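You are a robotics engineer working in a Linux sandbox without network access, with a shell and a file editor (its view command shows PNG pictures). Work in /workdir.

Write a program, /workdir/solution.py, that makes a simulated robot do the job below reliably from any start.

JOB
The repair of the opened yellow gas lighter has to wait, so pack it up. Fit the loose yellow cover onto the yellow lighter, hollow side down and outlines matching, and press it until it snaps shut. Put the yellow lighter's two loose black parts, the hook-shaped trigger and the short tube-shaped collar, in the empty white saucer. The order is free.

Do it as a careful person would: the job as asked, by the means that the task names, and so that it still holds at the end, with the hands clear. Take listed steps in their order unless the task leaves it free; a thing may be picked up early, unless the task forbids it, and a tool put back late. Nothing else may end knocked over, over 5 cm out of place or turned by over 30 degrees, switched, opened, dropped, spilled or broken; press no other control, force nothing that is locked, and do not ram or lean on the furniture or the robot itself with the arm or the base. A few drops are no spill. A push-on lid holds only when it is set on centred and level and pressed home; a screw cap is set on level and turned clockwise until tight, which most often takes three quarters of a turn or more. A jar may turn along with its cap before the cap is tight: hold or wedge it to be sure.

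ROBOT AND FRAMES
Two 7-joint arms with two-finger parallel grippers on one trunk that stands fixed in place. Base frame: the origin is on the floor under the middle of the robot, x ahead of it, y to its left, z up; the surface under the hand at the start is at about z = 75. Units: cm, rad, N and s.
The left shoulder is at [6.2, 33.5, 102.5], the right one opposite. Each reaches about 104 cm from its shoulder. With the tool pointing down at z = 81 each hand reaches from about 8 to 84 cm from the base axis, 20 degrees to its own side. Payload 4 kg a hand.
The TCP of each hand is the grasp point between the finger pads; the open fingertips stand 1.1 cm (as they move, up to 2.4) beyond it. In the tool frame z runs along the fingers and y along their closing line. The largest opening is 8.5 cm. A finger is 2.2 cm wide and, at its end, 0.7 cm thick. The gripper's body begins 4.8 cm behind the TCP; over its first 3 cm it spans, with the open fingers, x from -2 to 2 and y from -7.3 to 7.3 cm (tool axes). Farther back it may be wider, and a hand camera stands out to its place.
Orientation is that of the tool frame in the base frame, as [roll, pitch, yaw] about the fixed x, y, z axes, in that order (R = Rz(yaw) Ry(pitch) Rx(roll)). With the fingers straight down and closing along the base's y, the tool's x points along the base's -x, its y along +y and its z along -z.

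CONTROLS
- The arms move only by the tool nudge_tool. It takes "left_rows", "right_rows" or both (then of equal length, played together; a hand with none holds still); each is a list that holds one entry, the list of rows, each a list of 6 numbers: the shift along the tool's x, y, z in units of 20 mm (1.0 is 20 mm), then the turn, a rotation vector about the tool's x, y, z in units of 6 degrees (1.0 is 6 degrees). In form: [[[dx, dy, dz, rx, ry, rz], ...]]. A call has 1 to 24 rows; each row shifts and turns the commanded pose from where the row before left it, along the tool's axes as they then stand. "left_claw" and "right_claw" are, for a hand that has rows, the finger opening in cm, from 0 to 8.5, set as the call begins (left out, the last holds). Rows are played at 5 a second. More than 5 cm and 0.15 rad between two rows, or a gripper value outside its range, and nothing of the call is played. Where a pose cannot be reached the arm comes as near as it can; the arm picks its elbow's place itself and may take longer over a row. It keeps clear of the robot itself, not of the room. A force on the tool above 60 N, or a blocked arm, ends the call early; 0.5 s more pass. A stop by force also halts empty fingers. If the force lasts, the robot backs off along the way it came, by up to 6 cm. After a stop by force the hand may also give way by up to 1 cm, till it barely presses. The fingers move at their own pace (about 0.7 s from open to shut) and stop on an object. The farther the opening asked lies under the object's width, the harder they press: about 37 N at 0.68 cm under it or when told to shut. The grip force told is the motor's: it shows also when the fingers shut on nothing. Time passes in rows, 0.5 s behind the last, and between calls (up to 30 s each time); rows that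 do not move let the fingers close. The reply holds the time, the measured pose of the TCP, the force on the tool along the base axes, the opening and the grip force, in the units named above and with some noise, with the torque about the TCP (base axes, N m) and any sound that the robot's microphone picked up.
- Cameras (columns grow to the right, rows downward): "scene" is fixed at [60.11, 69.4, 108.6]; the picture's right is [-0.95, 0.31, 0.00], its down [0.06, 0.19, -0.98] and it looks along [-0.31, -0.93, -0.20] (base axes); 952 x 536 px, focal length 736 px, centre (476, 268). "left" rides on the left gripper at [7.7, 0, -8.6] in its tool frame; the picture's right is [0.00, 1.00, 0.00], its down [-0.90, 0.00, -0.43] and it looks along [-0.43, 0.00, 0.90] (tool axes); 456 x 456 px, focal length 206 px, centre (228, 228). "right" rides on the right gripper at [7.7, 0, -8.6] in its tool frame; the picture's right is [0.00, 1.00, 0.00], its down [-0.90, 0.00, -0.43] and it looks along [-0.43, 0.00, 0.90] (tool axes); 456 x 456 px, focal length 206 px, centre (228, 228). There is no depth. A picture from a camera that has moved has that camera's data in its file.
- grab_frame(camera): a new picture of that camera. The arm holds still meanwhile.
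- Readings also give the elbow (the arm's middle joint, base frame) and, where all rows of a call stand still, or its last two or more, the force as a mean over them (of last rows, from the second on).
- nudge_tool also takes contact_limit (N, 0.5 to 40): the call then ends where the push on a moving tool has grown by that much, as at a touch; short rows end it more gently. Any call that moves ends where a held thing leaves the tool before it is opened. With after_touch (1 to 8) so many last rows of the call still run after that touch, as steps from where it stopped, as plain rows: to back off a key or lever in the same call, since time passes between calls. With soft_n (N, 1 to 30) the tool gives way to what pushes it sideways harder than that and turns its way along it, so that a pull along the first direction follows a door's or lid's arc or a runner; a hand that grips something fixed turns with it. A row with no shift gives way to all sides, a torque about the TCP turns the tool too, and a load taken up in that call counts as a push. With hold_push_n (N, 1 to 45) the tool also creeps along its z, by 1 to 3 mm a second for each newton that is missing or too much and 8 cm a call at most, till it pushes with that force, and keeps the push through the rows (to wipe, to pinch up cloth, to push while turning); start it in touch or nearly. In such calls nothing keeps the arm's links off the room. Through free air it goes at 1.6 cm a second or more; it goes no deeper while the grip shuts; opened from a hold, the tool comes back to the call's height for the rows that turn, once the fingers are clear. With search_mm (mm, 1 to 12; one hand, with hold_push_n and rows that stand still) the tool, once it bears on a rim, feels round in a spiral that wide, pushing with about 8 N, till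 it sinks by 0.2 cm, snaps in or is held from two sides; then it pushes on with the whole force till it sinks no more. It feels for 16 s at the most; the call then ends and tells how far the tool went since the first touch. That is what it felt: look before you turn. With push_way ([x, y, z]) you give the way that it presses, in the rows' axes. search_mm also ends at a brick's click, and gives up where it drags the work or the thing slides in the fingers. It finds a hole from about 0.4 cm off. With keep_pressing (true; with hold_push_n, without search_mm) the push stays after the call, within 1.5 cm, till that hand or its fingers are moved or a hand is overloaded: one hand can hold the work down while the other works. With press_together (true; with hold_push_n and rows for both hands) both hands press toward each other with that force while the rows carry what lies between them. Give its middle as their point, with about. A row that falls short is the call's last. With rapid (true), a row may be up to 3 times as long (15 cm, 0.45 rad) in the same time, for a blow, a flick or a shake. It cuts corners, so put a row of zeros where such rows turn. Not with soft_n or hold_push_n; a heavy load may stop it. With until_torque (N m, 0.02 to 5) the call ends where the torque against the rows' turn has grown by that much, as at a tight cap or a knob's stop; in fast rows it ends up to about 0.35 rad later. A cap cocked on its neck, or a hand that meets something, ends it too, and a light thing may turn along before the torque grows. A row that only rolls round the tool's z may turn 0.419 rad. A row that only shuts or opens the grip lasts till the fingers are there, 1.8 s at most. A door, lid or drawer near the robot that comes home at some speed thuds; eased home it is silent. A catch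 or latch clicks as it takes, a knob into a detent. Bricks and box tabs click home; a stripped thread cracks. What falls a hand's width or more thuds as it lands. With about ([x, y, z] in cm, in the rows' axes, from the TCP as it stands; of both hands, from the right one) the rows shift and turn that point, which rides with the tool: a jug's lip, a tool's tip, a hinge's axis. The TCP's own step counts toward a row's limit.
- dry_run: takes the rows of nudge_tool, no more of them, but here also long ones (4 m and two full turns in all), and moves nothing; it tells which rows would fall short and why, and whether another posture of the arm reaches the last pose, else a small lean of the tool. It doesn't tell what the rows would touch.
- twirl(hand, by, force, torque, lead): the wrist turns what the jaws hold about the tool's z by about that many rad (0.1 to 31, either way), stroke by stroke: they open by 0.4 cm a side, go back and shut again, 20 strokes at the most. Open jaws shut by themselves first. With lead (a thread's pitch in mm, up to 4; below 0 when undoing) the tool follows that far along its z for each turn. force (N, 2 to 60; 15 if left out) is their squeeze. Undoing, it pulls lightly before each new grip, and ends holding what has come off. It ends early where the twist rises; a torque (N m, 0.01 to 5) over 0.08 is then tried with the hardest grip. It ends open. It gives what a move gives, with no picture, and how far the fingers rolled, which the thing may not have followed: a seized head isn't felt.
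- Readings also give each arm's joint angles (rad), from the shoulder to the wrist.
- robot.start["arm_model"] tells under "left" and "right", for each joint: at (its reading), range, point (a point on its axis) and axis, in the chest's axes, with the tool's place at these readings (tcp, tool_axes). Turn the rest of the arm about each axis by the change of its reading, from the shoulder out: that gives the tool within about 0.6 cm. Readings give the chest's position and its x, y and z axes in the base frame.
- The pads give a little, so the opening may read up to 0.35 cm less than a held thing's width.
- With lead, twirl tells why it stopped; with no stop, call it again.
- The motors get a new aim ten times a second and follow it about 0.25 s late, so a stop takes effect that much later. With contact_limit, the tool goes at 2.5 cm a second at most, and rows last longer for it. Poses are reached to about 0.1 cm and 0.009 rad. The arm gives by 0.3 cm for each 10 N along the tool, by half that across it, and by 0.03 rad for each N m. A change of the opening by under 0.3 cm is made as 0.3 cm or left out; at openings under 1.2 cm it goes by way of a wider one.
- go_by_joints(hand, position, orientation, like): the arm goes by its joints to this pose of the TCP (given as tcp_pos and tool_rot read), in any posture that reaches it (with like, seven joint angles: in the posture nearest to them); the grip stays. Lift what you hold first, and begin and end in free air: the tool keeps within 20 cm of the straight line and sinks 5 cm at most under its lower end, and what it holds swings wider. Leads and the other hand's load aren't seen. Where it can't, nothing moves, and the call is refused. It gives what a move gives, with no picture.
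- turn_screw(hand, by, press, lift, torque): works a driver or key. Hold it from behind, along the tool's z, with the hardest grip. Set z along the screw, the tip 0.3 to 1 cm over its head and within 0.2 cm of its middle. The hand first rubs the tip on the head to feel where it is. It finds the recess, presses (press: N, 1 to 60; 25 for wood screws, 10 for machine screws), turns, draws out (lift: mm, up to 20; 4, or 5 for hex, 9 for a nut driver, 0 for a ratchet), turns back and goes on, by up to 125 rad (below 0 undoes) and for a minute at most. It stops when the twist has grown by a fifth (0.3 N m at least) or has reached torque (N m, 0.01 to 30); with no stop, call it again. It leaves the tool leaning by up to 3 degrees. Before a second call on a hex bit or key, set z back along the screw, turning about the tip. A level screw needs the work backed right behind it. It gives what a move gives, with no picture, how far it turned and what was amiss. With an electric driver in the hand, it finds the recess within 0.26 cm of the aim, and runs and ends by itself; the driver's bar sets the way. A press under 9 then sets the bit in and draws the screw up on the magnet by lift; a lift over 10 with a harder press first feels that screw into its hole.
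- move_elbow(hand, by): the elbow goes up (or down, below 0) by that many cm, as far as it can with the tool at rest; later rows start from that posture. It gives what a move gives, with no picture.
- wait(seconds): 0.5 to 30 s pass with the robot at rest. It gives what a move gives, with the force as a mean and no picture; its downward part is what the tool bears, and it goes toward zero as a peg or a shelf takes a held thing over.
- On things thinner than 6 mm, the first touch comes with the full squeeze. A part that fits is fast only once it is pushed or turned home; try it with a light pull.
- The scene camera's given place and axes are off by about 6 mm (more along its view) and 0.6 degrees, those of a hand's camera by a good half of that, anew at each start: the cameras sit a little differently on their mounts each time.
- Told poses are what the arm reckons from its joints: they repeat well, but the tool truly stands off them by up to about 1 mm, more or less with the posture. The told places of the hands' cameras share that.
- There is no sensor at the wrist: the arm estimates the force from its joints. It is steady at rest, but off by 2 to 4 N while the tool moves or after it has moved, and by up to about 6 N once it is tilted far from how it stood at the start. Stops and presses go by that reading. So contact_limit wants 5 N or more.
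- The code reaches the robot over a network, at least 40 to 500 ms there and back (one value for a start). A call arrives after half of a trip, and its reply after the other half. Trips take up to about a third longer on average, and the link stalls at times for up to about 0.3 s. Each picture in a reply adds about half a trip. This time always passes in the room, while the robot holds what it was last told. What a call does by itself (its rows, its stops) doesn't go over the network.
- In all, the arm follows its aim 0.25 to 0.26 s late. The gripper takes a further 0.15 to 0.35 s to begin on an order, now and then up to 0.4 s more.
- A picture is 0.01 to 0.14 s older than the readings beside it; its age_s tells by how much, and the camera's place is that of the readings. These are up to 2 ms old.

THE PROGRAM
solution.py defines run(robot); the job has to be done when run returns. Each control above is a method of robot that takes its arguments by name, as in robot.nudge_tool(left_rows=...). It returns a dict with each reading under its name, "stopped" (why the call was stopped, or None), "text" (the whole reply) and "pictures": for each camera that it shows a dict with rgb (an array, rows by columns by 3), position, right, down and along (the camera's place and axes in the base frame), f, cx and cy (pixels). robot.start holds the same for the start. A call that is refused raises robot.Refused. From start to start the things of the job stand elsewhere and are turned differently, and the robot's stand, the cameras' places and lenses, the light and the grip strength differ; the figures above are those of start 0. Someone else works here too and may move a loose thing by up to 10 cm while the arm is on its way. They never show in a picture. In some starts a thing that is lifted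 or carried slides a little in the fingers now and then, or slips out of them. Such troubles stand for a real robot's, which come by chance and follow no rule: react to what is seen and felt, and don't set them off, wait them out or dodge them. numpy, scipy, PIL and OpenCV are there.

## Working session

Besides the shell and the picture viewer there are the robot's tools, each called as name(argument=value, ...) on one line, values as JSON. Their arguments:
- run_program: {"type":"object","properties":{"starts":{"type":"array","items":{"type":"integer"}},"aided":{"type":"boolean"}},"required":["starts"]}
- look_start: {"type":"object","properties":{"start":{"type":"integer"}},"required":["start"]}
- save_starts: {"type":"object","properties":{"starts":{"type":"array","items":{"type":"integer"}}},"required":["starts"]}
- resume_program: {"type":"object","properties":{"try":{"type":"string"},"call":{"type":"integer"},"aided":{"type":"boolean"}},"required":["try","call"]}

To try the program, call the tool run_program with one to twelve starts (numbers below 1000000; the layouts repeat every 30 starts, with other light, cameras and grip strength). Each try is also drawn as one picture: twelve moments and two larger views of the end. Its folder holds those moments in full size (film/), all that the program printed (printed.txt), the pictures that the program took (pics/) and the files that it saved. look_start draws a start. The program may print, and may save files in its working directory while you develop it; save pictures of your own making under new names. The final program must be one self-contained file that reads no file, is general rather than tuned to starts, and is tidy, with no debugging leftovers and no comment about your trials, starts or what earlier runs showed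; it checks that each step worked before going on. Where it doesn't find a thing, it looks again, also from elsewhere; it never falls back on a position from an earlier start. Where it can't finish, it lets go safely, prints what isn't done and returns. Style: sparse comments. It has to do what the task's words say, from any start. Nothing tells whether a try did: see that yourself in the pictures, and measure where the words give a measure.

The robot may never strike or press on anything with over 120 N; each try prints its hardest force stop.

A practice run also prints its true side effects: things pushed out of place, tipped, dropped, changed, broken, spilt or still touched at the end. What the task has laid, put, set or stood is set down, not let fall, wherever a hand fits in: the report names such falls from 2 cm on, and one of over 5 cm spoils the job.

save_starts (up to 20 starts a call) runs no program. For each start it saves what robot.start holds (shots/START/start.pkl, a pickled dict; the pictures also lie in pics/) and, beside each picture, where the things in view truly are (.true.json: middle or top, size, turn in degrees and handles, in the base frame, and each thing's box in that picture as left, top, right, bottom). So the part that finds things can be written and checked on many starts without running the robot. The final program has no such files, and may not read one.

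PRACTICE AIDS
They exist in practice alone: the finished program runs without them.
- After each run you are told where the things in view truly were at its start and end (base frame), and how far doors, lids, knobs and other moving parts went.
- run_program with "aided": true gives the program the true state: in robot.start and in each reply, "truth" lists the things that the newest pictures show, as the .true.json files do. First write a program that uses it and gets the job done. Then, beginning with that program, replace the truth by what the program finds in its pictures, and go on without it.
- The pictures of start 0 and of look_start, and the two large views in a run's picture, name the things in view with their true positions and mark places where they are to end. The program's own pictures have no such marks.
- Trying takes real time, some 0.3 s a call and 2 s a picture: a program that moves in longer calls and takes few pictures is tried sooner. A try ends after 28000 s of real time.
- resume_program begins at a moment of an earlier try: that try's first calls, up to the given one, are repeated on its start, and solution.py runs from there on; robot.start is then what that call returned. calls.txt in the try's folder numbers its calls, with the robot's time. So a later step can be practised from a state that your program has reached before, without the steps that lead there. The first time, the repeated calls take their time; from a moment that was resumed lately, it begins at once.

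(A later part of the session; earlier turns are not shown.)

View /workdir/dev/v.png

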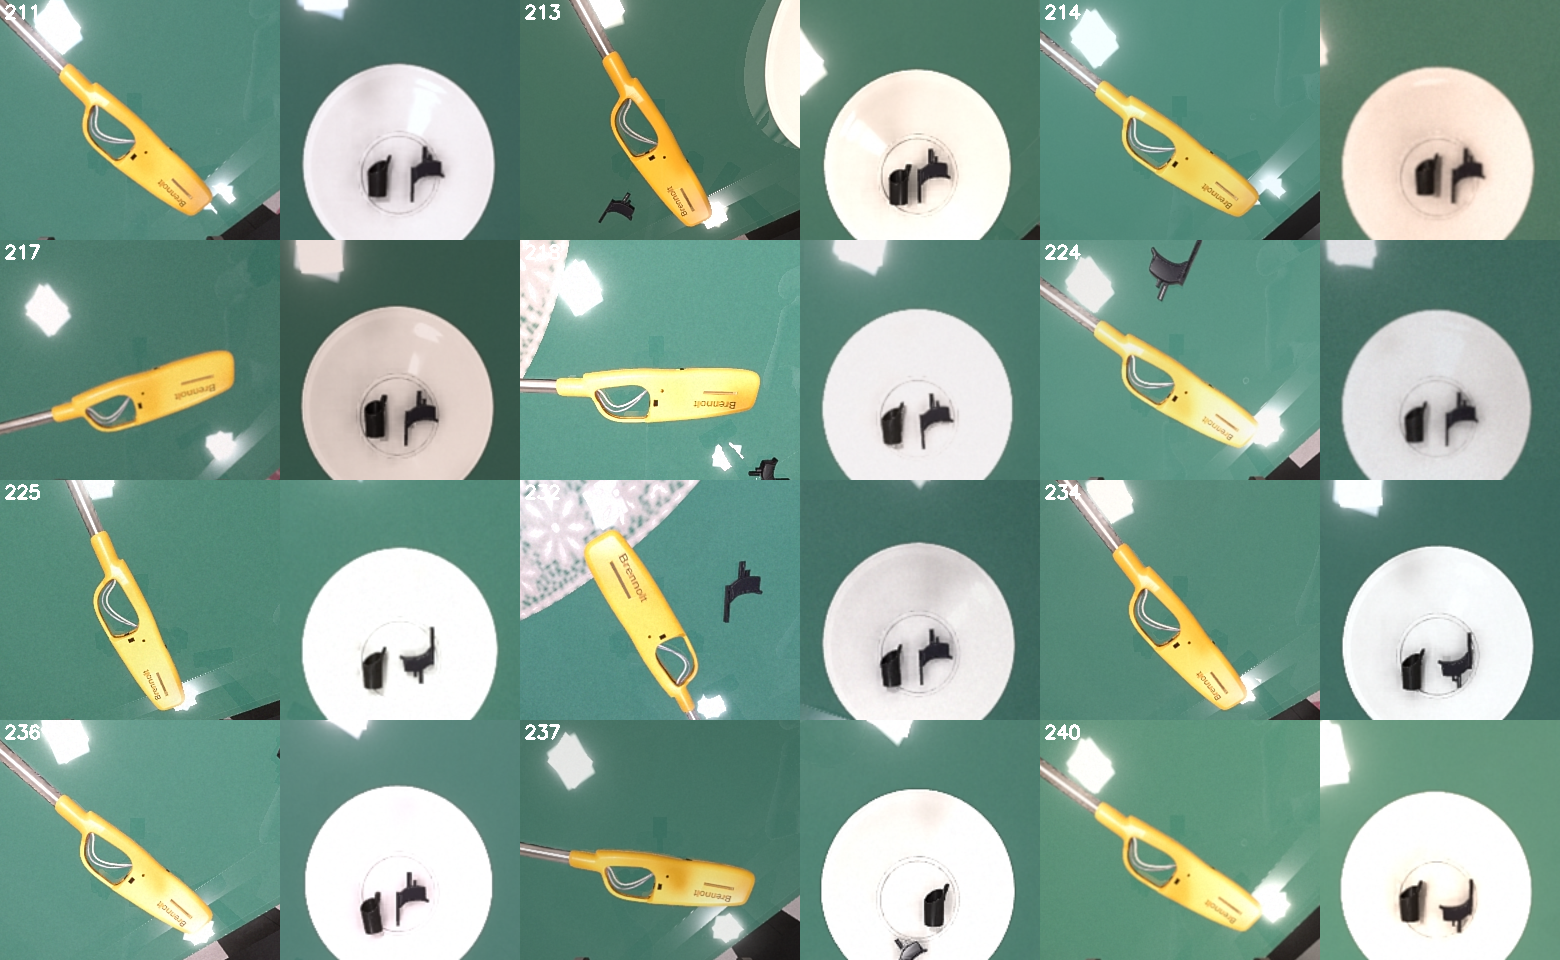

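```bash
cd /workdir && cmp solution.py dev/final_v2.py && echo same && wc -l solution.py && cat solution.py | sed -n 1,330p
```

```text
same
997 solution.py
"""Packs up the opened yellow lighter: cover on, trigger and collar into the white saucer.

Lengths are in cm. Poses are 4 x 4 matrices in the base frame with z up. A hand's pose lies at its
TCP, with x toward its camera and y along the closing line of the fingers.
"""
import contextlib
import itertools

import cv2
import numpy as np
from scipy.ndimage import gaussian_filter1d, map_coordinates
from scipy.spatial.transform import Rotation

TABLE = 75.0
TABLE_EDGE = 20.5
SHELL_DEPTH = 0.9
SAUCER_RADIUS = 7.45
SAUCER_HEIGHT = 2.0

# The outline that cover and lighter share in their parting plane, x toward the barrel. Each row:
# x, y, height of the upright wall, radius of the rounding above it, height at which the wall begins.
SHELL = np.array([
    (-7.84, -0.89, 0.31, 0.49, 0), (-7.81, -1.45, 0.31, 0.49, 0), (-7.56, -1.9, 0.3, 0.49, 0),
    (-6.98, -2.12, 0.31, 0.48, 0), (-6.07, -2.19, 0.29, 0.48, 0), (-5.07, -2.21, 0.27, 0.49, 0),
    (-4.07, -2.2, 0.27, 0.5, 0), (-3.07, -2.16, 0.27, 0.51, 0), (-2.07, -2.07, 0.28, 0.52, 0),
    (-1.07, -1.99, 0.27, 0.53, 0), (-0.07, -2.01, 0.27, 0.54, 0), (0.93, -2.01, 0.28, 0.53, 0),
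    (1.93, -1.96, 0.28, 0.52, 0), (2.92, -1.86, 0.3, 0.51, 0), (3.92, -1.76, 0.3, 0.49, 0),
    (4.92, -1.62, 0.15, 0.46, 0), (5.74, -1.51, 0.02, 0.43, 0), (5.89, -1.19, 0, 0.43, 0),
    (6.83, -1.17, 0, 0.44, 0), (7.75, -1.15, 0.08, 0.46, 0), (8.01, -0.5, 0.15, 0.47, 0.6),
    (7.8, 0.18, 0.11, 0.44, 0), (6.83, 0.24, 0.07, 0.41, 0), (5.46, 0.25, 0.09, 0.39, 0),
    (5.22, 0.41, 0.11, 0.37, 0), (5.01, 0.96, 0.12, 0.35, 0), (4.7, 1.51, 0.14, 0.33, 0),
    (4.28, 1.88, 0.17, 0.32, 0), (3.78, 2.12, 0.19, 0.32, 0), (3.13, 2.25, 0.19, 0.33, 0),
    (2.13, 2.25, 0.18, 0.34, 0), (1.13, 2.2, 0.23, 0.37, 0), (-0.07, 2.09, 0.32, 0.42, 0),
    (-1.07, 1.98, 0.31, 0.44, 0), (-2.07, 1.87, 0.3, 0.45, 0), (-3.07, 1.76, 0.29, 0.46, 0),
    (-4.08, 1.61, 0.29, 0.46, 0), (-5.08, 1.44, 0.3, 0.46, 0), (-6.08, 1.24, 0.31, 0.46, 0),
    (-7.03, 1.01, 0.32, 0.46, 0), (-7.56, 0.8, 0.31, 0.47, 0), (-7.79, 0.33, 0.31, 0.47, 0),
    (-7.81, -0.21, 0.32, 0.48, 0),
])
FINGER_HOLE = np.array([
    (0.59, 0.3, 0.59, 0.44, 0.49), (0.63, 1, 0.52, 0.43, 0.53), (0.78, 1.6, 0.38, 0.41, 0.43),
    (1.02, 1.87, 0.22, 0.38, 0), (1.93, 1.91, 0.16, 0.38, 0), (2.93, 1.93, 0.15, 0.37, 0),
    (3.62, 1.81, 0.15, 0.36, 0), (4.1, 1.56, 0.13, 0.34, 0), (4.47, 1.15, 0.08, 0.31, 0),
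    (4.75, 0.51, 0.12, 0.32, 0), (4.85, -0.06, 0.23, 0.34, 0), (4.68, -0.41, 0.33, 0.36, 0.47),
    (4.14, -0.56, 0.43, 0.38, 0.48), (2.93, -0.74, 0.5, 0.4, 0.46), (1.93, -0.86, 0.54, 0.41, 0.47),
    (1.37, -0.81, 0.58, 0.42, 0.5), (0.87, -0.56, 0.6, 0.43, 0.45), (0.62, -0.15, 0.6, 0.44, 0.49),
])
# The loose parts as they lie, with x along the finger pads of their best grip.
TRIGGER = np.array([
    (0.05, 1.44), (-0.32, 1.2), (-1.04, 1.19), (-1.12, 0.2), (-1.08, -0.26), (-2.27, -0.24),
    (-2.27, -0.6), (-1.09, -0.62), (-0.71, -1.07), (-0.69, -1.45), (2.3, -1.43), (2.3, -1.09),
    (0.61, -1.04), (0.19, -0.53), (0, 0.13), (0, 0.84),
])
COLLAR = np.array([(-1.4, -0.8), (1.4, -0.8), (1.4, 0.8), (-1.4, 0.8)])
PART_SHAPES = {'trigger': TRIGGER, 'collar': COLLAR}
PART_HEIGHTS = {'trigger': 0.8, 'collar': 1.7}


def turn(vector):
    return Rotation.from_rotvec(vector).as_matrix()


def wrap(angle):
    return (angle + np.pi) % (2 * np.pi) - np.pi


def pose(x=0.0, y=0.0, z=0.0, yaw=0.0, lean=(0.0, 0.0)):
    result = np.eye(4)
    result[:3, :3] = turn([*lean, 0]) @ turn([0, 0, yaw])
    result[:3, 3] = x, y, z
    return result


def angles(frame):
    """The yaw and the lean that pose() would take."""
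    axis = np.cross([0, 0, 1], frame[:3, 2])
    lean = axis / np.sinc(np.arctan2(np.linalg.norm(axis), frame[2, 2]) / np.pi)
    level = turn(-lean) @ frame[:3, :3]
    return np.arctan2(level[1, 0], level[0, 0]), lean[:2]


def tilt(frame):
    return np.linalg.norm(angles(frame)[1])


def placed(frame, points):
    return points @ frame[:3, :3].T + frame[:3, 3]


def at_height(frame, z):
    return pose(z=z - frame[2, 3]) @ frame


def raised(frame, by):
    return pose(z=by) @ frame


def levelled(frame, z):
    return pose(*frame[:2, 3], z, np.arctan2(frame[1, 0], frame[0, 0]))


def distance(a, b):
    return np.linalg.norm(a[:2, 3] - b[:2, 3])


def mismatch(a, b):
    """How far the ends of a shell lie apart between two poses, seen from above."""
    ends = np.array([(-7.8, 0, 0), (7.8, 0, 0)])
    return np.linalg.norm((placed(a, ends) - placed(b, ends))[:, :2], axis=1).max()


def ramp(value, low, high):
    return np.clip((value - low) / (high - low), 0, 1)


def disc(radius):
    return cv2.getStructuringElement(cv2.MORPH_ELLIPSE, (2 * round(radius) + 1,) * 2)


class View:
    """A picture of a hand camera."""

    def __init__(self, picture, opening):
        self.rgb = picture['rgb'].astype(np.float32)
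        self.position = np.array(picture['position'], float)
        u, _, vt = np.linalg.svd(np.c_[picture['right'], picture['down'], picture['along']])
        self.axes = u @ vt
        self.frame = np.block([[self.axes, self.position[:, None]], [0, 0, 0, 1]])
        self.focal = picture['f']
        self.centre = np.array([picture['cx'], picture['cy']]) - 0.5
        self.clear = self.beside_gripper(opening)
        red, green, blue = np.moveaxis(self.rgb, 2, 0)
        self.warmth = red - blue
        table = green[green > 1.15 * red + 10]
        self.table_level = np.median(table) if table.size > 2000 else 0.6 * np.median(green)

    def beside_gripper(self, opening):
        tip = np.interp(opening, [0, 4.2, 5.6, 8.5], [0, 34, 47, 76])
        top = np.interp(opening, [0, 4.2, 8.5], [12, 13, 24])
        side = np.array([(0, 135), (tip - 2, 135), (tip - 9, 55), (tip - 9, top), (tip + 30, top),
                         (tip + 55, 62), (tip + 115, 72), (260, 135), (260, 260), (0, 260)])
        mask = np.ones(self.rgb.shape[:2], np.uint8)
        for sign in (1, -1):
            corners = side * (sign, 1) * self.focal / 206 + self.centre
            cv2.fillPoly(mask, [corners.round().astype(np.int32)], 0)
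        return mask

    def project(self, points):
        local = (points - self.position) @ self.axes
        return self.centre + self.focal * local[..., :2] / np.maximum(local[..., 2:], 0.1)

    def sample(self, image, pixels, order=1):
        return map_coordinates(image, [pixels[..., 1], pixels[..., 0]], order=order)


class Plan:
    """A view laid flat on a level plane, with how yellow, dark and white each cell is.

    Dark is measured against the ground around, which counts as at most so much brighter than the table.
    """

    def __init__(self, view, z, cell, centre, reach, brighter=1.1):
        steps = np.arange(-reach, reach, cell)
        self.x, self.y = np.meshgrid(centre[0] + steps, centre[1] + steps)
        self.z, self.cell = z, cell
        pixels = view.project(np.dstack([self.x, self.y, np.full_like(self.x, z)])).astype(np.float32)
        rgb = cv2.remap(view.rgb, pixels, None, cv2.INTER_LINEAR, borderMode=cv2.BORDER_REPLICATE)
        self.seen = (cv2.remap(view.clear, pixels, None, cv2.INTER_NEAREST) > 0) & (self.x > TABLE_EDGE)
        red, green, blue = np.moveaxis(rgb, 2, 0)
        self.value = value = rgb.max(2)
        self.yellow = ramp(red - blue, 20, 45) * ramp(green - blue, 5, 20)
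        ground = cv2.morphologyEx(cv2.blur(value, (3, 3)), cv2.MORPH_CLOSE, disc(1.8 / cell))
        ground = np.clip(ground, 1, brighter * view.table_level)
        self.dark = ramp(value / ground, 0.85, 0.6) * ramp(red - blue, 45, 25)
        self.white = ramp(red / (green + 1), 0.8, 0.9) * ramp(blue / view.table_level, 0.6, 0.8)

    def stencil(self, rings, margin):
        half = int((np.linalg.norm(rings[0], axis=1).max() + margin) / self.cell) + 2
        size = 2 * half + 1
        inside = np.zeros((4 * size, 4 * size), np.uint8)
        cv2.fillPoly(inside, [(4 * (ring / self.cell + half) + 1.5).round().astype(np.int32) for ring in rings], 1)
        gap = cv2.distanceTransform(1 - inside, cv2.DIST_L2, 3) * self.cell / 4
        around = (gap > 0.25 * margin) & (gap < margin)
        weights = (inside / inside.sum() - around / around.sum()).astype(np.float32)
        return 16 * cv2.resize(weights, (size, size), interpolation=cv2.INTER_AREA)

    def matches(self, cue, rings, margin, least, turns=60, faces=(1,)):
        """Where the cue fills a shape and not its surroundings: (score, pose), the best first."""
        field = np.where(self.seen, cue - 0.5, 0).astype(np.float32)
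        scores = np.full(field.shape, -1.0, np.float32)
        choice = np.zeros(field.shape, int)
        options = [pose(yaw=2 * np.pi * i / turns) @ np.diag([1, face, 1, 1])
                   for face in faces for i in range(turns)]
        for i, option in enumerate(options):
            stencil = self.stencil([ring[:, :2] @ option[:2, :2].T for ring in rings], margin)
            score = cv2.filter2D(field, -1, stencil, borderType=cv2.BORDER_CONSTANT)
            choice[score > scores] = i
            scores = np.maximum(scores, score)
        found = []
        while len(found) < 6 and scores.max() > least:
            spot = np.unravel_index(scores.argmax(), scores.shape)
            frame = pose(self.x[spot], self.y[spot], self.z) @ options[choice[spot]]
            found.append((scores[spot], frame))
            scores[self.within(frame, max(2.0, 0.7 * np.ptp(rings[0][:, 1])))] = -1
        return found

    def parts(self, name, least):
        faces = (1, -1) if name == 'trigger' else (1,)
        return self.matches(self.dark, [PART_SHAPES[name]], 0.7, least, faces=faces)

    def within(self, frame, radius):
        return np.hypot(self.x - frame[0, 3], self.y - frame[1, 3]) < radius

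    def box(self, frame, x_range, y_range):
        offset = np.dstack([self.x - frame[0, 3], self.y - frame[1, 3]])
        x, y = np.moveaxis(offset @ frame[:2, :2], 2, 0)
        return (x > x_range[0]) & (x < x_range[1]) & (y > y_range[0]) & (y < y_range[1])


def edge_samples(ring):
    """Points every quarter centimetre along a ring, each followed by its outward normal."""
    samples = []
    for a, b in zip(ring, np.roll(ring, -1, axis=0)):
        dx, dy = (b - a)[:2]
        length = np.hypot(dx, dy)
        count = max(1, round(length / 0.25))
        samples += [[*(a + (b - a) * (i + 0.5) / count), dy / length, -dx / length] for i in range(count)]
    return np.array(samples)


def shell_edges():
    outer, hole = edge_samples(SHELL), edge_samples(FINGER_HOLE)
    barrel = outer[:, 0] > 6.7
    flame_lever = (abs(outer[:, 0] + 1.9) < 0.5) & (outer[:, 1] < 0)
    guard = (hole[:, 0] > 1.1) & (hole[:, 1] > 0.3)
    return {'cover': np.vstack([outer, hole]),
            'lighter': np.vstack([outer[~barrel & ~flame_lever], hole[guard]])}


EDGES = shell_edges()


def silhouette(view, name, frame):
    """The shell's edge in the picture, and the outward normals there."""
    edges = EDGES[name]
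    xy, (wall, radius, foot), normal = edges[:, :2], edges[:, 2:5].T, edges[:, 5:]
    up = 1 if name == 'cover' else -1
    eye = (view.position - frame[:3, 3]) @ frame[:3, :3]
    slope = np.maximum(up * ((xy - eye[:2]) * normal).sum(1) / eye[2], 0)
    secant = np.hypot(1, slope)
    z = np.where(slope > 0, wall + radius * slope / secant, foot)
    points = np.c_[xy - normal * (radius * (1 - 1 / secant))[:, None], up * z]
    pixels = view.project(placed(frame, points))
    along = view.project(placed(frame, points + 0.05 * np.c_[-normal[:, 1], normal[:, 0], 0 * z])) - pixels
    along /= np.linalg.norm(along, axis=1, keepdims=True) + 1e-9
    return pixels, np.c_[-along[:, 1], along[:, 0]]


def edge_offsets(view, pixels, normals, reach):
    """How far out the yellow ends along each normal, and where that can be told."""
    steps = np.arange(-reach - 2, reach + 2.01, 0.5)
    profile = view.sample(view.warmth, pixels[:, None] + normals[:, None] * steps[:, None])
    fall = -2 * gaussian_filter1d(profile, 1.0, axis=1, order=1)
    rows = np.arange(len(pixels))
    peak = (fall * np.exp(-0.5 * (steps / (0.8 * reach)) ** 2))[:, 4:-4].argmax(1) + 4
    for _ in range(2):
        peak += np.array([fall[rows, peak + k] for k in (-1, 0, 1)]).argmax(0) - 1
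    a, b, c = (fall[rows, peak + k] for k in (-1, 0, 1))
    offsets = steps[peak] + 0.5 * np.clip(0.5 * (a - c) / (a - 2 * b + c - 1e-6), -1, 1)
    outside = pixels + normals * (offsets[:, None] + 3)
    usable = ((b > 8) & (view.sample(view.clear, outside, 0) > 0) & (view.sample(view.clear, pixels, 0) > 0)
              & (view.sample(view.warmth, outside) < 35) & (view.sample(view.rgb.min(2), outside) < 235))
    return offsets, usable


def fit_shell(view, name, start, spread, bloom=0.4):
    """The pose at which the shell's edge meets the picture, and the share of the edge that does.

    The spread tells how unsure the height, roll and pitch of the starting pose are, the bloom by how
    many pixels the yellow may run over its edge.
    """
    def moved(v):
        return start @ pose(*v[:4], v[4:6])

    values = np.zeros(7)  # shift, yaw, lean, bloom in pixels
    prior = np.array([3, 3, spread[0], 0.5, *spread[1:], bloom]) ** -2.0
    for reach in (10, 10, 8, 6, 5, 4, 3, 2.5, 2.5, 2.5):
        pixels, normals = silhouette(view, name, moved(values))
        errors, usable = edge_offsets(view, pixels + normals * values[6], normals, reach)
        slopes = [((silhouette(view, name, moved(values + step))[0] - pixels) * normals).sum(1) / 1e-4
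                  for step in 1e-4 * np.eye(7)[:6]]
        jacobian = np.array(slopes + [np.ones(len(pixels))])
        weights = usable / (1 + (errors / (0.4 * reach - 0.6)) ** 2) ** 2 / max(0.3, reach / 6) ** 2
        values += np.linalg.solve((jacobian * weights) @ jacobian.T + np.diag(prior),
                                  (jacobian * weights) @ errors - prior * values)
    strayed = np.linalg.norm(values[:3]) > 2.5 or abs(values[6]) > 1.5
    return moved(values), 0 if strayed else np.mean(usable & (abs(errors) < 0.7))


def is_open(view, frame):
    """The open lighter shows its black igniter where the cover is yellow, or white with glare."""
    x, y = np.meshgrid(np.linspace(-1.8, -0.4, 8), np.linspace(0.4, 1.0, 6))
    pixels = view.project(placed(frame, np.dstack([x, y, np.full_like(x, 0.3)])))
    red, warmth = (np.median(view.sample(image, pixels)) for image in (view.rgb[..., 0], view.warmth))
    return view.sample(view.clear, pixels, 0).mean() > 0.5 and red < 235 and warmth < min(40, 0.55 * red)


def see_shells(view, name, centre, reach, z=None, spread=(0.8, 0.005, 0.005)):
    """The cover or the open lighter near a place: (score, pose), the best first."""
    if z is None:
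        z = TABLE + (SHELL_DEPTH if name == 'lighter' else 0)
    plan = Plan(view, z + (0.4 if name == 'cover' else -0.1), 0.25, centre, reach + 9)
    found = []
    for score, frame in plan.matches(plan.yellow, [SHELL, FINGER_HOLE], 1.2, 0.35):
        if np.linalg.norm(frame[:2, 3] - centre[:2]) < 1.4 * reach:
            fitted, share = fit_shell(view, name, at_height(frame, z), spread)
            if share > 0.4 and is_open(view, fitted) == (name == 'lighter'):
                found.append((score + share, fitted))
    return sorted(found, key=lambda item: -item[0])


def best(found):
    return found[0][1] if found else None


def see_cover(view, centre, lighter):
    """The cover in any lean, also where it lies askew on the lighter so that their yellow runs together."""
    cover = best(see_shells(view, 'cover', centre, 12, spread=(0.8, 0.1, 0.1)))
    if is_open(view, lighter) or (cover is not None and distance(cover, lighter) > 5):
        return cover
    starts = [lighter @ pose(x, y, 0.15, lean=(-0.3 * y, 0)) for x in (-0.6, 0.6) for y in (-0.8, 0.8)]
```

```bash
cd /workdir && sed -n 331,900p solution.py
```

```text
    starts += [] if cover is None else [cover]
    fits = [fit_shell(view, 'cover', start, (0.05, 0.15, 0.04), bloom=0.05) for start in starts]
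    cover, share = max(fits, key=lambda fit: fit[1] - tilt(fit[0]) / 10 - abs(fit[0][2, 3] - lighter[2, 3]) / 10)
    return cover if share > 0.3 and not is_open(view, cover) else None


def see_saucers(view, centre, reach, least=0.7):
    plan = Plan(view, TABLE + SAUCER_HEIGHT, 0.15, centre, reach + 9)
    rim = SAUCER_RADIUS * np.array([(np.cos(a), np.sin(a)) for a in np.arange(0, 2 * np.pi, 0.1)])
    return plan.matches(plan.white, [rim], 1.2, least, turns=1)


def see_parts(view, name, centre, reach):
    return Plan(view, TABLE + PART_HEIGHTS[name] / 2, 0.15, centre, reach + 3, brighter=1.3).parts(name, 0.45)


def confirm_parts(view, name, centre):
    """The poses near a place where a dark thing of the part's shape and size lies, and their plan."""
    plan = Plan(view, TABLE + PART_HEIGHTS[name] / 2, 0.1, centre, 15)
    rivals = [match for other in PART_SHAPES if other != name for match in plan.parts(other, 0.6)]
    _, blobs = cv2.connectedComponents(((plan.dark > 0.7) & plan.seen).astype(np.uint8))
    frames = []
    for score, frame in plan.parts(name, 0.62):
        beaten = any(rival > score and distance(place, frame) < 2 for rival, place in rivals)
        area = np.isin(blobs, blobs[plan.within(frame, 1.0) & (blobs > 0)]).sum() * plan.cell ** 2
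        if not beaten and 2.5 < area < 8.5:
            frames.append(frame)
    return frames, plan


def parts_in_saucer(view, saucer):
    plan = Plan(view, TABLE + 1.0, 0.1, saucer[:2, 3], 10)
    inside = plan.within(saucer, SAUCER_RADIUS - 0.8) & plan.seen
    plan.dark = inside * ramp(plan.value / np.median(plan.value[inside]), 0.65, 0.5)
    area = plan.dark.sum() * plan.cell ** 2
    if area < 2.0:
        return set()
    if area > 7.0:
        return set(PART_SHAPES)
    return {max(PART_SHAPES, key=lambda name: plan.parts(name, -1)[0][0])}


TOOL_AXES = np.diag([1.0, -1.0, -1.0])
WRIST_LENGTH = 31.0
REST_JOINTS = [-0.5, 0.0, 0.0, 1.9, 0.0, 1.2, 0.5]
SAFE_HEIGHT = 27.0
HOVER = TABLE + 7.5
CARRY = TABLE + 5.3
ON_LIGHTER = TABLE + SHELL_DEPTH + 0.15
COVER_GRIP = pose(x=0.4, z=2.25)
FLIPS = [pose(), pose(yaw=np.pi)]
COVER_WIDTH, COVER_OPENING = 4.2, 5.6
# The two bars beside the cover's finger hole: where they lie and how wide they are.
COVER_BARS = [(pose(2.3, -1.33, yaw=0.08), 1.15), (pose(2.3, 2.07), 0.35)]
LIGHTER_WITH_BARREL = np.float32([(19.5 if x > 7 else x, y) for x, y in SHELL[:, :2]])
# Per grip: where it lies on the part, the part's width there, and how much less it is liked.
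PART_GRIPS = {
    'trigger': [(pose(), 2.9, 0.0), (pose(-0.55, 1.0, yaw=np.pi / 2), 1.4, 1.2)],
    'collar': [(pose(), 1.6, 0.0), (pose(yaw=np.pi / 2), 3.2, 1.5)],
}


def tip_reach(opening):
    """How far the fingertips stand beyond the TCP."""
    return np.interp(opening, [1.2, 3, 4, 5, 6, 7, 8.5], [2.42, 2.35, 2.25, 2.1, 1.9, 1.62, 1.07])


def fingertips(hand, *openings):
    """Points along the edges of both fingertips at these openings."""
    return placed(hand, np.array([(x, side * (opening / 2 + y), -tip_reach(opening)) for opening in openings
                                  for x in (-1.1, 0, 1.1) for y in (0, 0.7) for side in (1, -1)]))


class Arm:
    def __init__(self, body, side):
        self.body, self.side = body, side
        self.sign = 1 if side == 'left' else -1
        self.shoulder = np.array([6.2, 33.5 * self.sign, 102.5])
        self.rest = pose(32, 48 * self.sign, 103)
        self.aim = self.measured()
        self.mount = np.linalg.inv(self.aim) @ View(body.readings['pictures'][side], self.opening).frame
        self.camera_rise = 0.0

    def read(self, name):
        return self.body.readings[f'{self.side}_{name}']

    @property
    def opening(self):
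        return self.read('opening')

    @property
    def winding(self):
        """Near the shoulder the first and third joints can turn against each other, which costs reach."""
        return abs(self.read('joint angles')[2])

    def measured(self):
        frame = pose(*self.read('tcp_pos'))
        frame[:3, :3] = Rotation.from_euler('xyz', self.read('tool_rot')).as_matrix() @ TOOL_AXES
        return frame

    def bearing(self, frame):
        dx, dy = frame[:2, 3] - self.shoulder[:2]
        return np.arctan2(dy, dx)

    def twist(self, frame):
        return wrap(angles(frame)[0] - self.bearing(frame))

    def strain(self, frame):
        """A cost that is small well inside the arm's reach and large near its limits."""
        stretch = np.linalg.norm(frame[:3, 3] + WRIST_LENGTH * frame[:3, 2] - self.shoulder)
        twist = abs(self.twist(frame))
        return (0.3 * max(stretch - 66, 30 - stretch, 0) ** 2 + 20 * max(twist - 2.0, 0) ** 2 + 0.15 * twist)

    def eased(self, frame):
        """The hand pose leaned about its TCP as far as the reach asks for."""
        leans = itertools.product((0, 0.15, -0.15, 0.3, -0.3), (0, 0.15, 0.3, -0.15, -0.3, -0.45))
        return min((frame @ pose(lean=lean) for lean in leans), key=lambda f: self.strain(f) + 3 * tilt(f))

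    def rows(self, goal, step):
        (yaw, lean), (goal_yaw, goal_lean) = angles(self.aim), angles(goal)
        shift = goal[:3, 3] - self.aim[:3, 3]
        swing = wrap(goal_yaw - yaw)
        if abs(swing) > 0.05 or np.linalg.norm(shift) > 15:
            # Turn the way round that keeps the last joint off its stop.
            joint = -self.sign * self.read('joint angles')[6]
            twist = joint + wrap(self.twist(self.aim) - joint)
            swing = self.twist(goal) - twist + self.bearing(goal) - self.bearing(self.aim)
        rotation = np.hypot(swing, np.linalg.norm(goal_lean - lean))
        count = int(max(1, np.ceil(np.linalg.norm(shift) / step), np.ceil(rotation / 0.13)))
        path = [pose(*(self.aim[:3, 3] + t * shift), yaw + t * swing, lean + t * (goal_lean - lean))
                for t in np.linspace(0, 1, count + 1)]
        rows = []
        for before, after in zip(path, path[1:]):
            change = np.linalg.inv(before) @ after
            spin = Rotation.from_matrix(change[:3, :3]).as_rotvec()
            rows.append(np.r_[TOOL_AXES @ change[:3, 3] / 2, TOOL_AXES @ spin / np.radians(6)].tolist())
        return rows

    def play(self, rows, claw=None, **options):
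        if claw is not None:
            options[f'{self.side}_claw'] = float(claw)
        for i in range(0, len(rows), 24):
            self.body.nudge(**{f'{self.side}_rows': [rows[i:i + 24]]}, **options)
            if self.body.readings['stopped']:
                self.aim = self.measured()
                return False
        return True

    def go(self, goal, claw=None, step=4.0, **options):
        """Moves in a straight line and tells whether the hand got there."""
        if not self.play(self.rows(goal, step), claw, **options):
            return False
        arrived = np.linalg.norm(self.measured()[:3, 3] - goal[:3, 3]) < 0.5
        self.aim = goal if arrived else self.measured()
        return arrived

    def travel(self, goal, claw=None):
        """Takes the empty hand somewhere, with the other arm out of the way."""
        for other in self.body.arms:
            if other is not self and distance(other.aim, other.rest) > 1:
                other.park()
        if self.winding > 1.25:
            self.park()
        if self.aim[2, 3] < HOVER - 0.5:
            self.go(at_height(self.aim, HOVER))
        self.go(goal, claw)

    def park(self):
        self.go(at_height(self.aim, max(self.aim[2, 3], 92)))
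        self.go(self.rest)
        if self.winding > 0.85:
            with contextlib.suppress(self.body.robot.Refused):
                self.body.readings = self.body.robot.go_by_joints(
                    hand=self.side, position=self.rest[:3, 3].tolist(), orientation=[np.pi, 0, 0], like=REST_JOINTS)
            self.aim = self.measured()

    def feel(self, goal, force=5.0, step=0.12):
        """Creeps toward a pose and tells whether something was met on the way."""
        return not self.go(goal, step=step, contact_limit=force) and bool(self.body.readings['stopped'])

    def set_claw(self, opening):
        self.play([[0.0] * 6] * 5, opening)

    def holds(self):
        return self.opening > 0.6 and self.read('finger_force') > 5

    def release(self):
        self.set_claw(min(self.opening + 1.2, 8.5))
        self.go(at_height(self.aim, HOVER))

    def put_down(self):
        self.feel(at_height(self.aim, TABLE + 1), step=0.2)
        self.release()

    def let_go(self):
        if self.holds():
            self.put_down()
        else:
            self.release()

    def look(self):
        """A new view, which also tells more finely than the readings where the hand stands."""
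        picture = self.body.robot.grab_frame(camera=self.side)['pictures'][self.side]
        view = View(picture, self.opening)
        self.aim = view.frame @ np.linalg.inv(self.mount)
        view.position += self.camera_rise * self.aim[:3, 2]
        return view

    def look_down_on(self, frame, height):
        """Looks with the empty hand from a height, with the place in the open part of the picture."""
        above = pose(*frame[:2, 3], TABLE + height, self.bearing(frame))
        self.travel(self.eased(above @ pose(x=-4)), claw=8.5)
        return self.look()


class Body:
    def __init__(self, robot):
        self.robot, self.readings = robot, robot.start
        self.snapped = False
        self.arms = [Arm(self, 'left'), Arm(self, 'right')]

    def nudge(self, **arguments):
        self.readings = self.robot.nudge_tool(**arguments)
        self.snapped |= 'snap' in str(self.readings.get('heard'))

    def nearest_arm(self, frame):
        return min(self.arms, key=lambda arm: abs(np.linalg.norm(frame[:2, 3] - arm.shoulder[:2]) - 40))


class Survey:
    """Pairs of views from high above the table, taken when needed and from new places each round."""

    STATIONS = [(0, pose(38, 18, 103)), (1, pose(38, -20, 103)), (1, pose(54, -4, 103, lean=(0, -0.3)))]
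    CHANGES = [pose(), pose(-3, 9, 2, 0.6), pose(-3, -9, 2, -0.6)]

    def __init__(self, body):
        self.body = body
        self.changes = itertools.cycle(self.CHANGES)
        self.pairs = []

    def forget(self):
        self.pairs = []

    def take(self):
        change = next(self.changes)
        for index, station in self.STATIONS:
            arm = self.body.arms[index]
            pair = []
            for offset in (-4, 4):
                arm.travel(pose(*change[:3, 3]) @ station @ pose(y=offset, yaw=angles(change)[0]), claw=8.5)
                pair.append(arm.look())
            self.pairs.append(pair)

    def sightings(self, detect):
        """Poses on which both views of a pair agree, as they do only for things on the table."""
        for _ in self.CHANGES:
            if not self.pairs:
                self.take()
            agreed = []
            for first, second in self.pairs:
                centre = first.position[:2] + 15 * first.axes[:2, 2]
                others = detect(second, centre, 32)
                agreed += [(score + other_score, frame) for score, frame in detect(first, centre, 32)
                           for other_score, other in others if distance(frame, other) < 0.8]
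            told = []
            for _, frame in sorted(agreed, key=lambda item: -item[0]):
                if all(distance(frame, earlier) > 3 for earlier in told):
                    told.append(frame)
                    yield frame
            self.forget()


class CoverJob:
    def __init__(self, body, survey):
        self.body, self.survey = body, survey
        self.cover = self.lighter = self.home = None
        self.arm = self.flip = None
        self.pressed = False
        self.misses = 0

    @property
    def grip(self):
        return COVER_GRIP @ self.flip

    def run(self):
        """Tells whether the cover has snapped onto the lighter."""
        for _ in range(25):
            if self.lighter is None:
                self.lighter = self.find('lighter')
            if self.cover is None:
                self.cover = self.find('cover')
            if self.cover is None or self.lighter is None:
                return False
            # Cover and lighter can be compared finely only when seen with the same turn of the hand.
            if self.arm is None or mismatch(self.cover, self.lighter) > 4:
                self.choose_grip()
            if self.sight_cover():
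                self.next_step()
            if self.body.snapped:
                return self.check()
            self.survey.forget()
        return False

    def next_step(self):
        blocked = self.clearance(self.cover @ self.grip, COVER_WIDTH, COVER_OPENING) < -0.3
        pinch = self.free_pinch() if blocked or self.misses % 3 == 2 else None
        if self.cover[2, 3] == ON_LIGHTER and mismatch(self.cover, self.lighter) < 0.6 and not self.pressed:
            self.press_with_fingertips()
        elif pinch is not None:
            self.pull_clear(*pinch)
        elif self.pick():
            self.fit()

    def find(self, name):
        for guess in self.survey.sightings(lambda view, *area: see_shells(view, name, *area)):
            seen = self.look_closer(self.body.nearest_arm(guess), name, guess)
            if seen is not None:
                return seen
        return None

    def look_closer(self, arm, name, guess):
        lean = 0.1 if name == 'cover' else 0.005
        return best(see_shells(arm.look_down_on(guess, 16), name, guess[:2, 3], 16, spread=(0.8, lean, lean)))

    def choose_grip(self):
        def effort(option):
            arm, flip = option
            change = arm is not self.arm or flip is not self.flip
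            return change + sum(arm.strain(frame @ COVER_GRIP @ flip) for frame in (self.cover, self.lighter))

        self.arm, self.flip = min(itertools.product(self.body.arms, FLIPS), key=effort)

    def over_lighter(self, points):
        local = placed(np.linalg.inv(self.lighter), points)[:, :2].tolist()
        return np.array([cv2.pointPolygonTest(LIGHTER_WITH_BARREL, point, True) > -0.3 for point in local])

    def clearance(self, hand, *openings):
        """How far the fingertips would stay above the table and the lighter."""
        tips = fingertips(hand, *openings)
        return (tips[:, 2] - np.where(self.over_lighter(tips), ON_LIGHTER, TABLE)).min()

    def sight_cover(self):
        """Follows the cover until it is seen from right above its grip."""
        for _ in range(4):
            self.arm.travel(levelled(self.cover @ self.grip, HOVER), claw=8.5)
            seen = see_cover(self.arm.look(), self.cover[:2, 3], self.lighter)
            if seen is not None and mismatch(seen, self.cover) < 1.5:
                self.take_sighting(seen)
                return True
            self.cover = self.look_closer(self.arm, 'cover', self.cover) if seen is None else seen
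            if self.cover is None:
                break
        return False

    def take_sighting(self, cover):
        """A level cover away from the lighter lies on the table, which tells the camera's true height."""
        apart = not self.over_lighter(placed(cover, SHELL[:, :3])).any()
        rise = self.arm.camera_rise + TABLE - cover[2, 3]
        if apart and tilt(cover) < 0.05 and abs(rise) < 1.2:
            self.arm.camera_rise = rise
        if tilt(cover) < 0.06 and abs(rise - self.arm.camera_rise) < 0.35:
            cover = levelled(cover, TABLE)
        elif tilt(cover) < 0.11 and mismatch(cover, self.lighter) < 0.8:
            cover = levelled(cover, ON_LIGHTER)
        self.cover = cover
        if self.home is None:
            self.home = levelled(cover, TABLE)

    def pick(self):
        arm, goal = self.arm, self.cover @ self.grip
        depth = 1.2 if self.cover[2, 3] == TABLE else 0.1
        # The tips come down as the fingers close, so the hand backs off by as much from a touch.
        travel = tip_reach(COVER_WIDTH) - tip_reach(COVER_OPENING)
        if arm.go(raised(goal, 1.6), claw=COVER_OPENING) and arm.feel(raised(goal, -depth)):
            arm.go(at_height(goal, arm.aim[2, 3] + travel))
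        if arm.aim[2, 3] < goal[2, 3] + 0.35:
            arm.set_claw(COVER_WIDTH - 0.9)
            if arm.holds() and abs(arm.opening - COVER_WIDTH) < 0.5:
                self.pressed, self.misses = False, 0
                return True
        self.misses += 1
        arm.go(arm.aim, claw=COVER_OPENING)
        arm.release()
        return False

    def free_pinch(self):
        """Hand pose, grip and width for a bar of the cover that can be taken without the lighter."""
        options = []
        for bar, width in COVER_BARS:
            pinch = pose(z=tip_reach(width)) @ self.flip
            hand = levelled(self.cover @ bar, (self.cover @ bar)[2, 3]) @ pinch
            if self.clearance(hand, width, width + 1.1) > (-0.01 if self.cover[2, 3] == TABLE else 0.1):
                options.append((hand, bar @ pinch, width))
        return max(options, key=lambda option: abs((np.linalg.inv(self.lighter) @ option[0])[1, 3]), default=None)

    def pull_clear(self, hand, grip, width):
        """Where the fingers can't get round the cover, takes it back to its place by one of its bars."""
        arm = self.arm
        arm.go(raised(hand, 2.0), claw=width + 1.1)
        if arm.feel(raised(hand, -0.15)):
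            arm.go(at_height(hand, arm.aim[2, 3] + 0.08))
        arm.set_claw(0)
        if arm.go(at_height(arm.aim, CARRY), step=1) and arm.go(at_height(self.home @ grip, CARRY), step=3):
            arm.put_down()
        else:
            arm.release()
        self.cover = levelled(arm.aim @ np.linalg.inv(grip), TABLE)
        self.misses += 1

    def fit(self):
        arm = self.arm
        for _ in range(4):
            arm.go(at_height(arm.aim, CARRY), claw=0, step=1)
            held = self.sight_both() if arm.holds() else None
            if held is None:
                break
            if self.lower_cover(held):
                arm.feel(raised(arm.aim, -1.5), force=22, step=0.1)
                arm.release()
                self.cover = self.lighter
                return
        if arm.holds() and arm.go(at_height(arm.aim, CARRY), step=1):
            arm.go(at_height(self.home @ self.grip, CARRY), step=3)
        self.cover = levelled(arm.aim @ np.linalg.inv(self.grip), TABLE)
        arm.let_go()

    def held_cover(self, view):
        """Where the cover sits in the hand, or None if it isn't seen to sit well."""
        expected, spread = self.arm.aim @ np.linalg.inv(self.grip), (0.3, 0.006, 0.03)
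        guesses = [expected] + [seen for _, seen in see_shells(view, 'cover', expected[:2, 3], 2, expected[2, 3])]
        starts = [expected @ levelled(np.linalg.inv(expected) @ guess, 0) for guess in guesses]
        cover, share = max((fit_shell(view, 'cover', start, spread) for start in starts), key=lambda fit: fit[1])
        held = np.linalg.inv(self.arm.aim) @ cover
        return held if share > 0.38 and tilt(held) < 0.1 and mismatch(cover, expected) < 1.2 else None

    def sight_both(self):
        """Holds the cover beside the lighter and measures both in one picture."""
        arm = self.arm
        for _ in range(5):
            above = levelled(self.lighter @ self.grip, CARRY)
            for side in sorted((above @ pose(-4, y) for y in (-6.5, 6.5)), key=lambda f: distance(f, arm.aim)):
                arm.go(side, step=3)
                if not arm.holds():
                    return None
                view = arm.look()
                held = self.held_cover(view)
                if held is None or not arm.holds():
                    return None
                seen = best(see_shells(view, 'lighter', self.lighter[:2, 3], 12, spread=(0.07, 0.005, 0.005)))
                if seen is not None:
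                    break
            else:
                self.lighter = None
                return None
            moved, self.lighter = mismatch(seen, self.lighter), seen
            if moved < 1.0:
                return held
        return None

    def lower_cover(self, held):
        """Lowers the cover until it touches and tells whether it lies in its seat."""
        arm, seat = self.arm, self.lighter @ np.linalg.inv(held)
        if not (arm.go(raised(seat, 1.1), step=1.5) and arm.holds()):
            return False
        view = arm.look()
        cover, share = fit_shell(view, 'cover', arm.aim @ held, (0.1, 0.006, 0.02))
        if share < 0.28 or mismatch(cover, arm.aim @ held) > 0.15:
            return False
        arm.go(raised(seat, 0.7))
        touched = arm.feel(raised(seat, -0.5), step=0.08)
        return touched and arm.holds() and -0.2 < arm.aim[2, 3] - seat[2, 3] < 0.5

    def press_with_fingertips(self):
        self.pressed = True
        spot = levelled(self.cover @ pose(-0.8, -0.4) @ self.flip, HOVER)
        self.arm.go(spot, claw=0)
        self.arm.go(at_height(spot, TABLE + 5.2))
        for force in (30, 40):
            if not self.body.snapped:
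                self.arm.feel(at_height(spot, TABLE + 2), force, step=0.15)
        self.arm.go(spot)

    def check(self):
        """After the snap the cover has to lie on the lighter, with none of the works showing."""
        place = self.lighter[:2, 3], 12, self.lighter[2, 3]
        for height in (10, 16):
            view = self.arm.look_down_on(self.lighter, height)
            if see_shells(view, 'cover', *place) and not see_shells(view, 'lighter', *place):
                return True
        return False


class PartsJob:
    def __init__(self, body, survey):
        self.body, self.survey = body, survey
        self.saucer = None
        self.last_places = {name: [] for name in PART_SHAPES}
        self.misses = {name: [0] * len(grips) for name, grips in PART_GRIPS.items()}

    def run(self):
        """Returns the names of the parts that aren't in the saucer."""
        tries = dict.fromkeys(PART_SHAPES, 8)
        arm = None
        while True:
            stowed = self.inspect_saucer(arm)
            missing = [name for name in PART_SHAPES if name not in (stowed or ())]
            name = next((name for name in missing if tries[name] > 0), None)
            if stowed is None or name is None:
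                return missing
            tries[name] -= 1
            sighted = self.find(name)
            if sighted is None:
                tries[name] = 0
                continue
            arm = sighted[0]
            if self.pick(name, *sighted):
                self.lay_in_saucer(arm)
            self.last_places[name] = [levelled(arm.aim, TABLE)]
            self.survey.forget()

    def inspect_saucer(self, arm):
        known = [] if self.saucer is None else [self.saucer]
        for guess in itertools.chain(known, self.survey.sightings(see_saucers)):
            for _ in range(2):
                view = (arm or self.body.nearest_arm(guess)).look_down_on(guess, 16)
                saucer = best(see_saucers(view, guess[:2, 3], 12, 0.65))
                if saucer is None:
                    break
                if distance(saucer, guess) < 3:
                    self.saucer = saucer
                    return parts_in_saucer(view, saucer)
                guess = saucer
        return None

    def over_saucer(self, arm, z):
        above = pose(*self.saucer[:2, 3], z, arm.bearing(self.saucer))
        return arm.eased(above)

    def choose_grip(self, name, part, plan=None):
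        """The arm, hand pose and opening for the grip that is easiest to reach and has most room."""
        options = []
        for index, (spot, width, dislike) in enumerate(PART_GRIPS[name]):
            grip = levelled(part @ spot, TABLE + 0.5)
            opening = width + 1.7
            cost = dislike + 0.8 * self.misses[name][index]
            if plan is not None:
                room = (width / 2 + 0.5, opening / 2 + 0.9)
                fingers = plan.box(grip, (-1.3, 1.3), room) | plan.box(grip, (-1.3, 1.3), (-room[1], -room[0]))
                cost += 8 * np.maximum.reduce([plan.yellow, plan.dark, 0.5 * plan.white])[fingers].mean()
            for arm, flip, roll, pitch in itertools.product(
                    self.body.arms, FLIPS, (0, 0.12, -0.12), (0, 0.15, 0.3, -0.15, -0.3, -0.45, -0.6)):
                hand = grip @ flip @ pose(lean=(roll, pitch)) @ pose(x=-0.9 * pitch, z=1.9)
                reach = np.linalg.norm(self.saucer[:2, 3] - arm.shoulder[:2])
                effort = (arm.strain(hand) + 2 * abs(pitch) + 6 * abs(roll) + 0.15 * max(reach - 62, 0)
                          + 0.01 * min(distance(hand, arm.aim), 30) + 0.05 * abs(arm.twist(hand) - arm.twist(arm.aim)))
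                options.append((cost + effort, arm, hand, opening, index))
        return min(options, key=lambda option: option[0])[1:]

    def outside_saucer(self, frames):
        return (frame for frame in frames if distance(frame, self.saucer) > SAUCER_RADIUS - 1)

    def sightings(self, name):
        """Places from the survey that hold up from high above, where a tall thing hides its own dark foot."""
        for part in self.outside_saucer(self.survey.sightings(lambda view, *area: see_parts(view, name, *area))):
            arm = self.choose_grip(name, part)[0]
            for _ in range(3):
                found = see_parts(arm.look_down_on(part, SAFE_HEIGHT), name, part[:2, 3], 10)
                seen = min(self.outside_saucer(f for _, f in found), key=lambda f: distance(f, part), default=None)
                if seen is None:
                    break
```

```bash
cd /workdir && ls; cat dev/strip.py; ls -d */030_* 2>/dev/null
```

```text
dev
pics
runs
shots
solution.py
start0
import sys,glob,json,cv2,numpy as np
rows=[]
for d in sys.argv[1:]:
    ps=[p for p in sorted(glob.glob(f'/workdir/runs/{d}/pics/*.png')) if not p.split('/')[-1].startswith('000')]
    ts=[]
    for p in ps:
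        j=json.load(open(p[:-3]+'json'))
        if j['position'][2]>102: continue
        t=cv2.resize(cv2.imread(p)[20:380,48:408],(150,150),interpolation=cv2.INTER_AREA); cv2.putText(t,d.split('start')[1]+':'+p.split('/')[-1][:5],(2,12),0,0.42,(0,0,255),1); ts.append(t)
    while len(ts)%11: ts.append(0*ts[0])
    rows+=[np.hstack(ts[i:i+11]) for i in range(0,len(ts),11)]
cv2.imwrite('/workdir/dev/v.png',np.vstack(rows))
runs/030_start211
runs/030_start213
runs/030_start214
runs/030_start217
runs/030_start218
runs/030_start224
runs/030_start225
runs/030_start232
runs/030_start234
runs/030_start236
runs/030_start237
runs/030_start240
```

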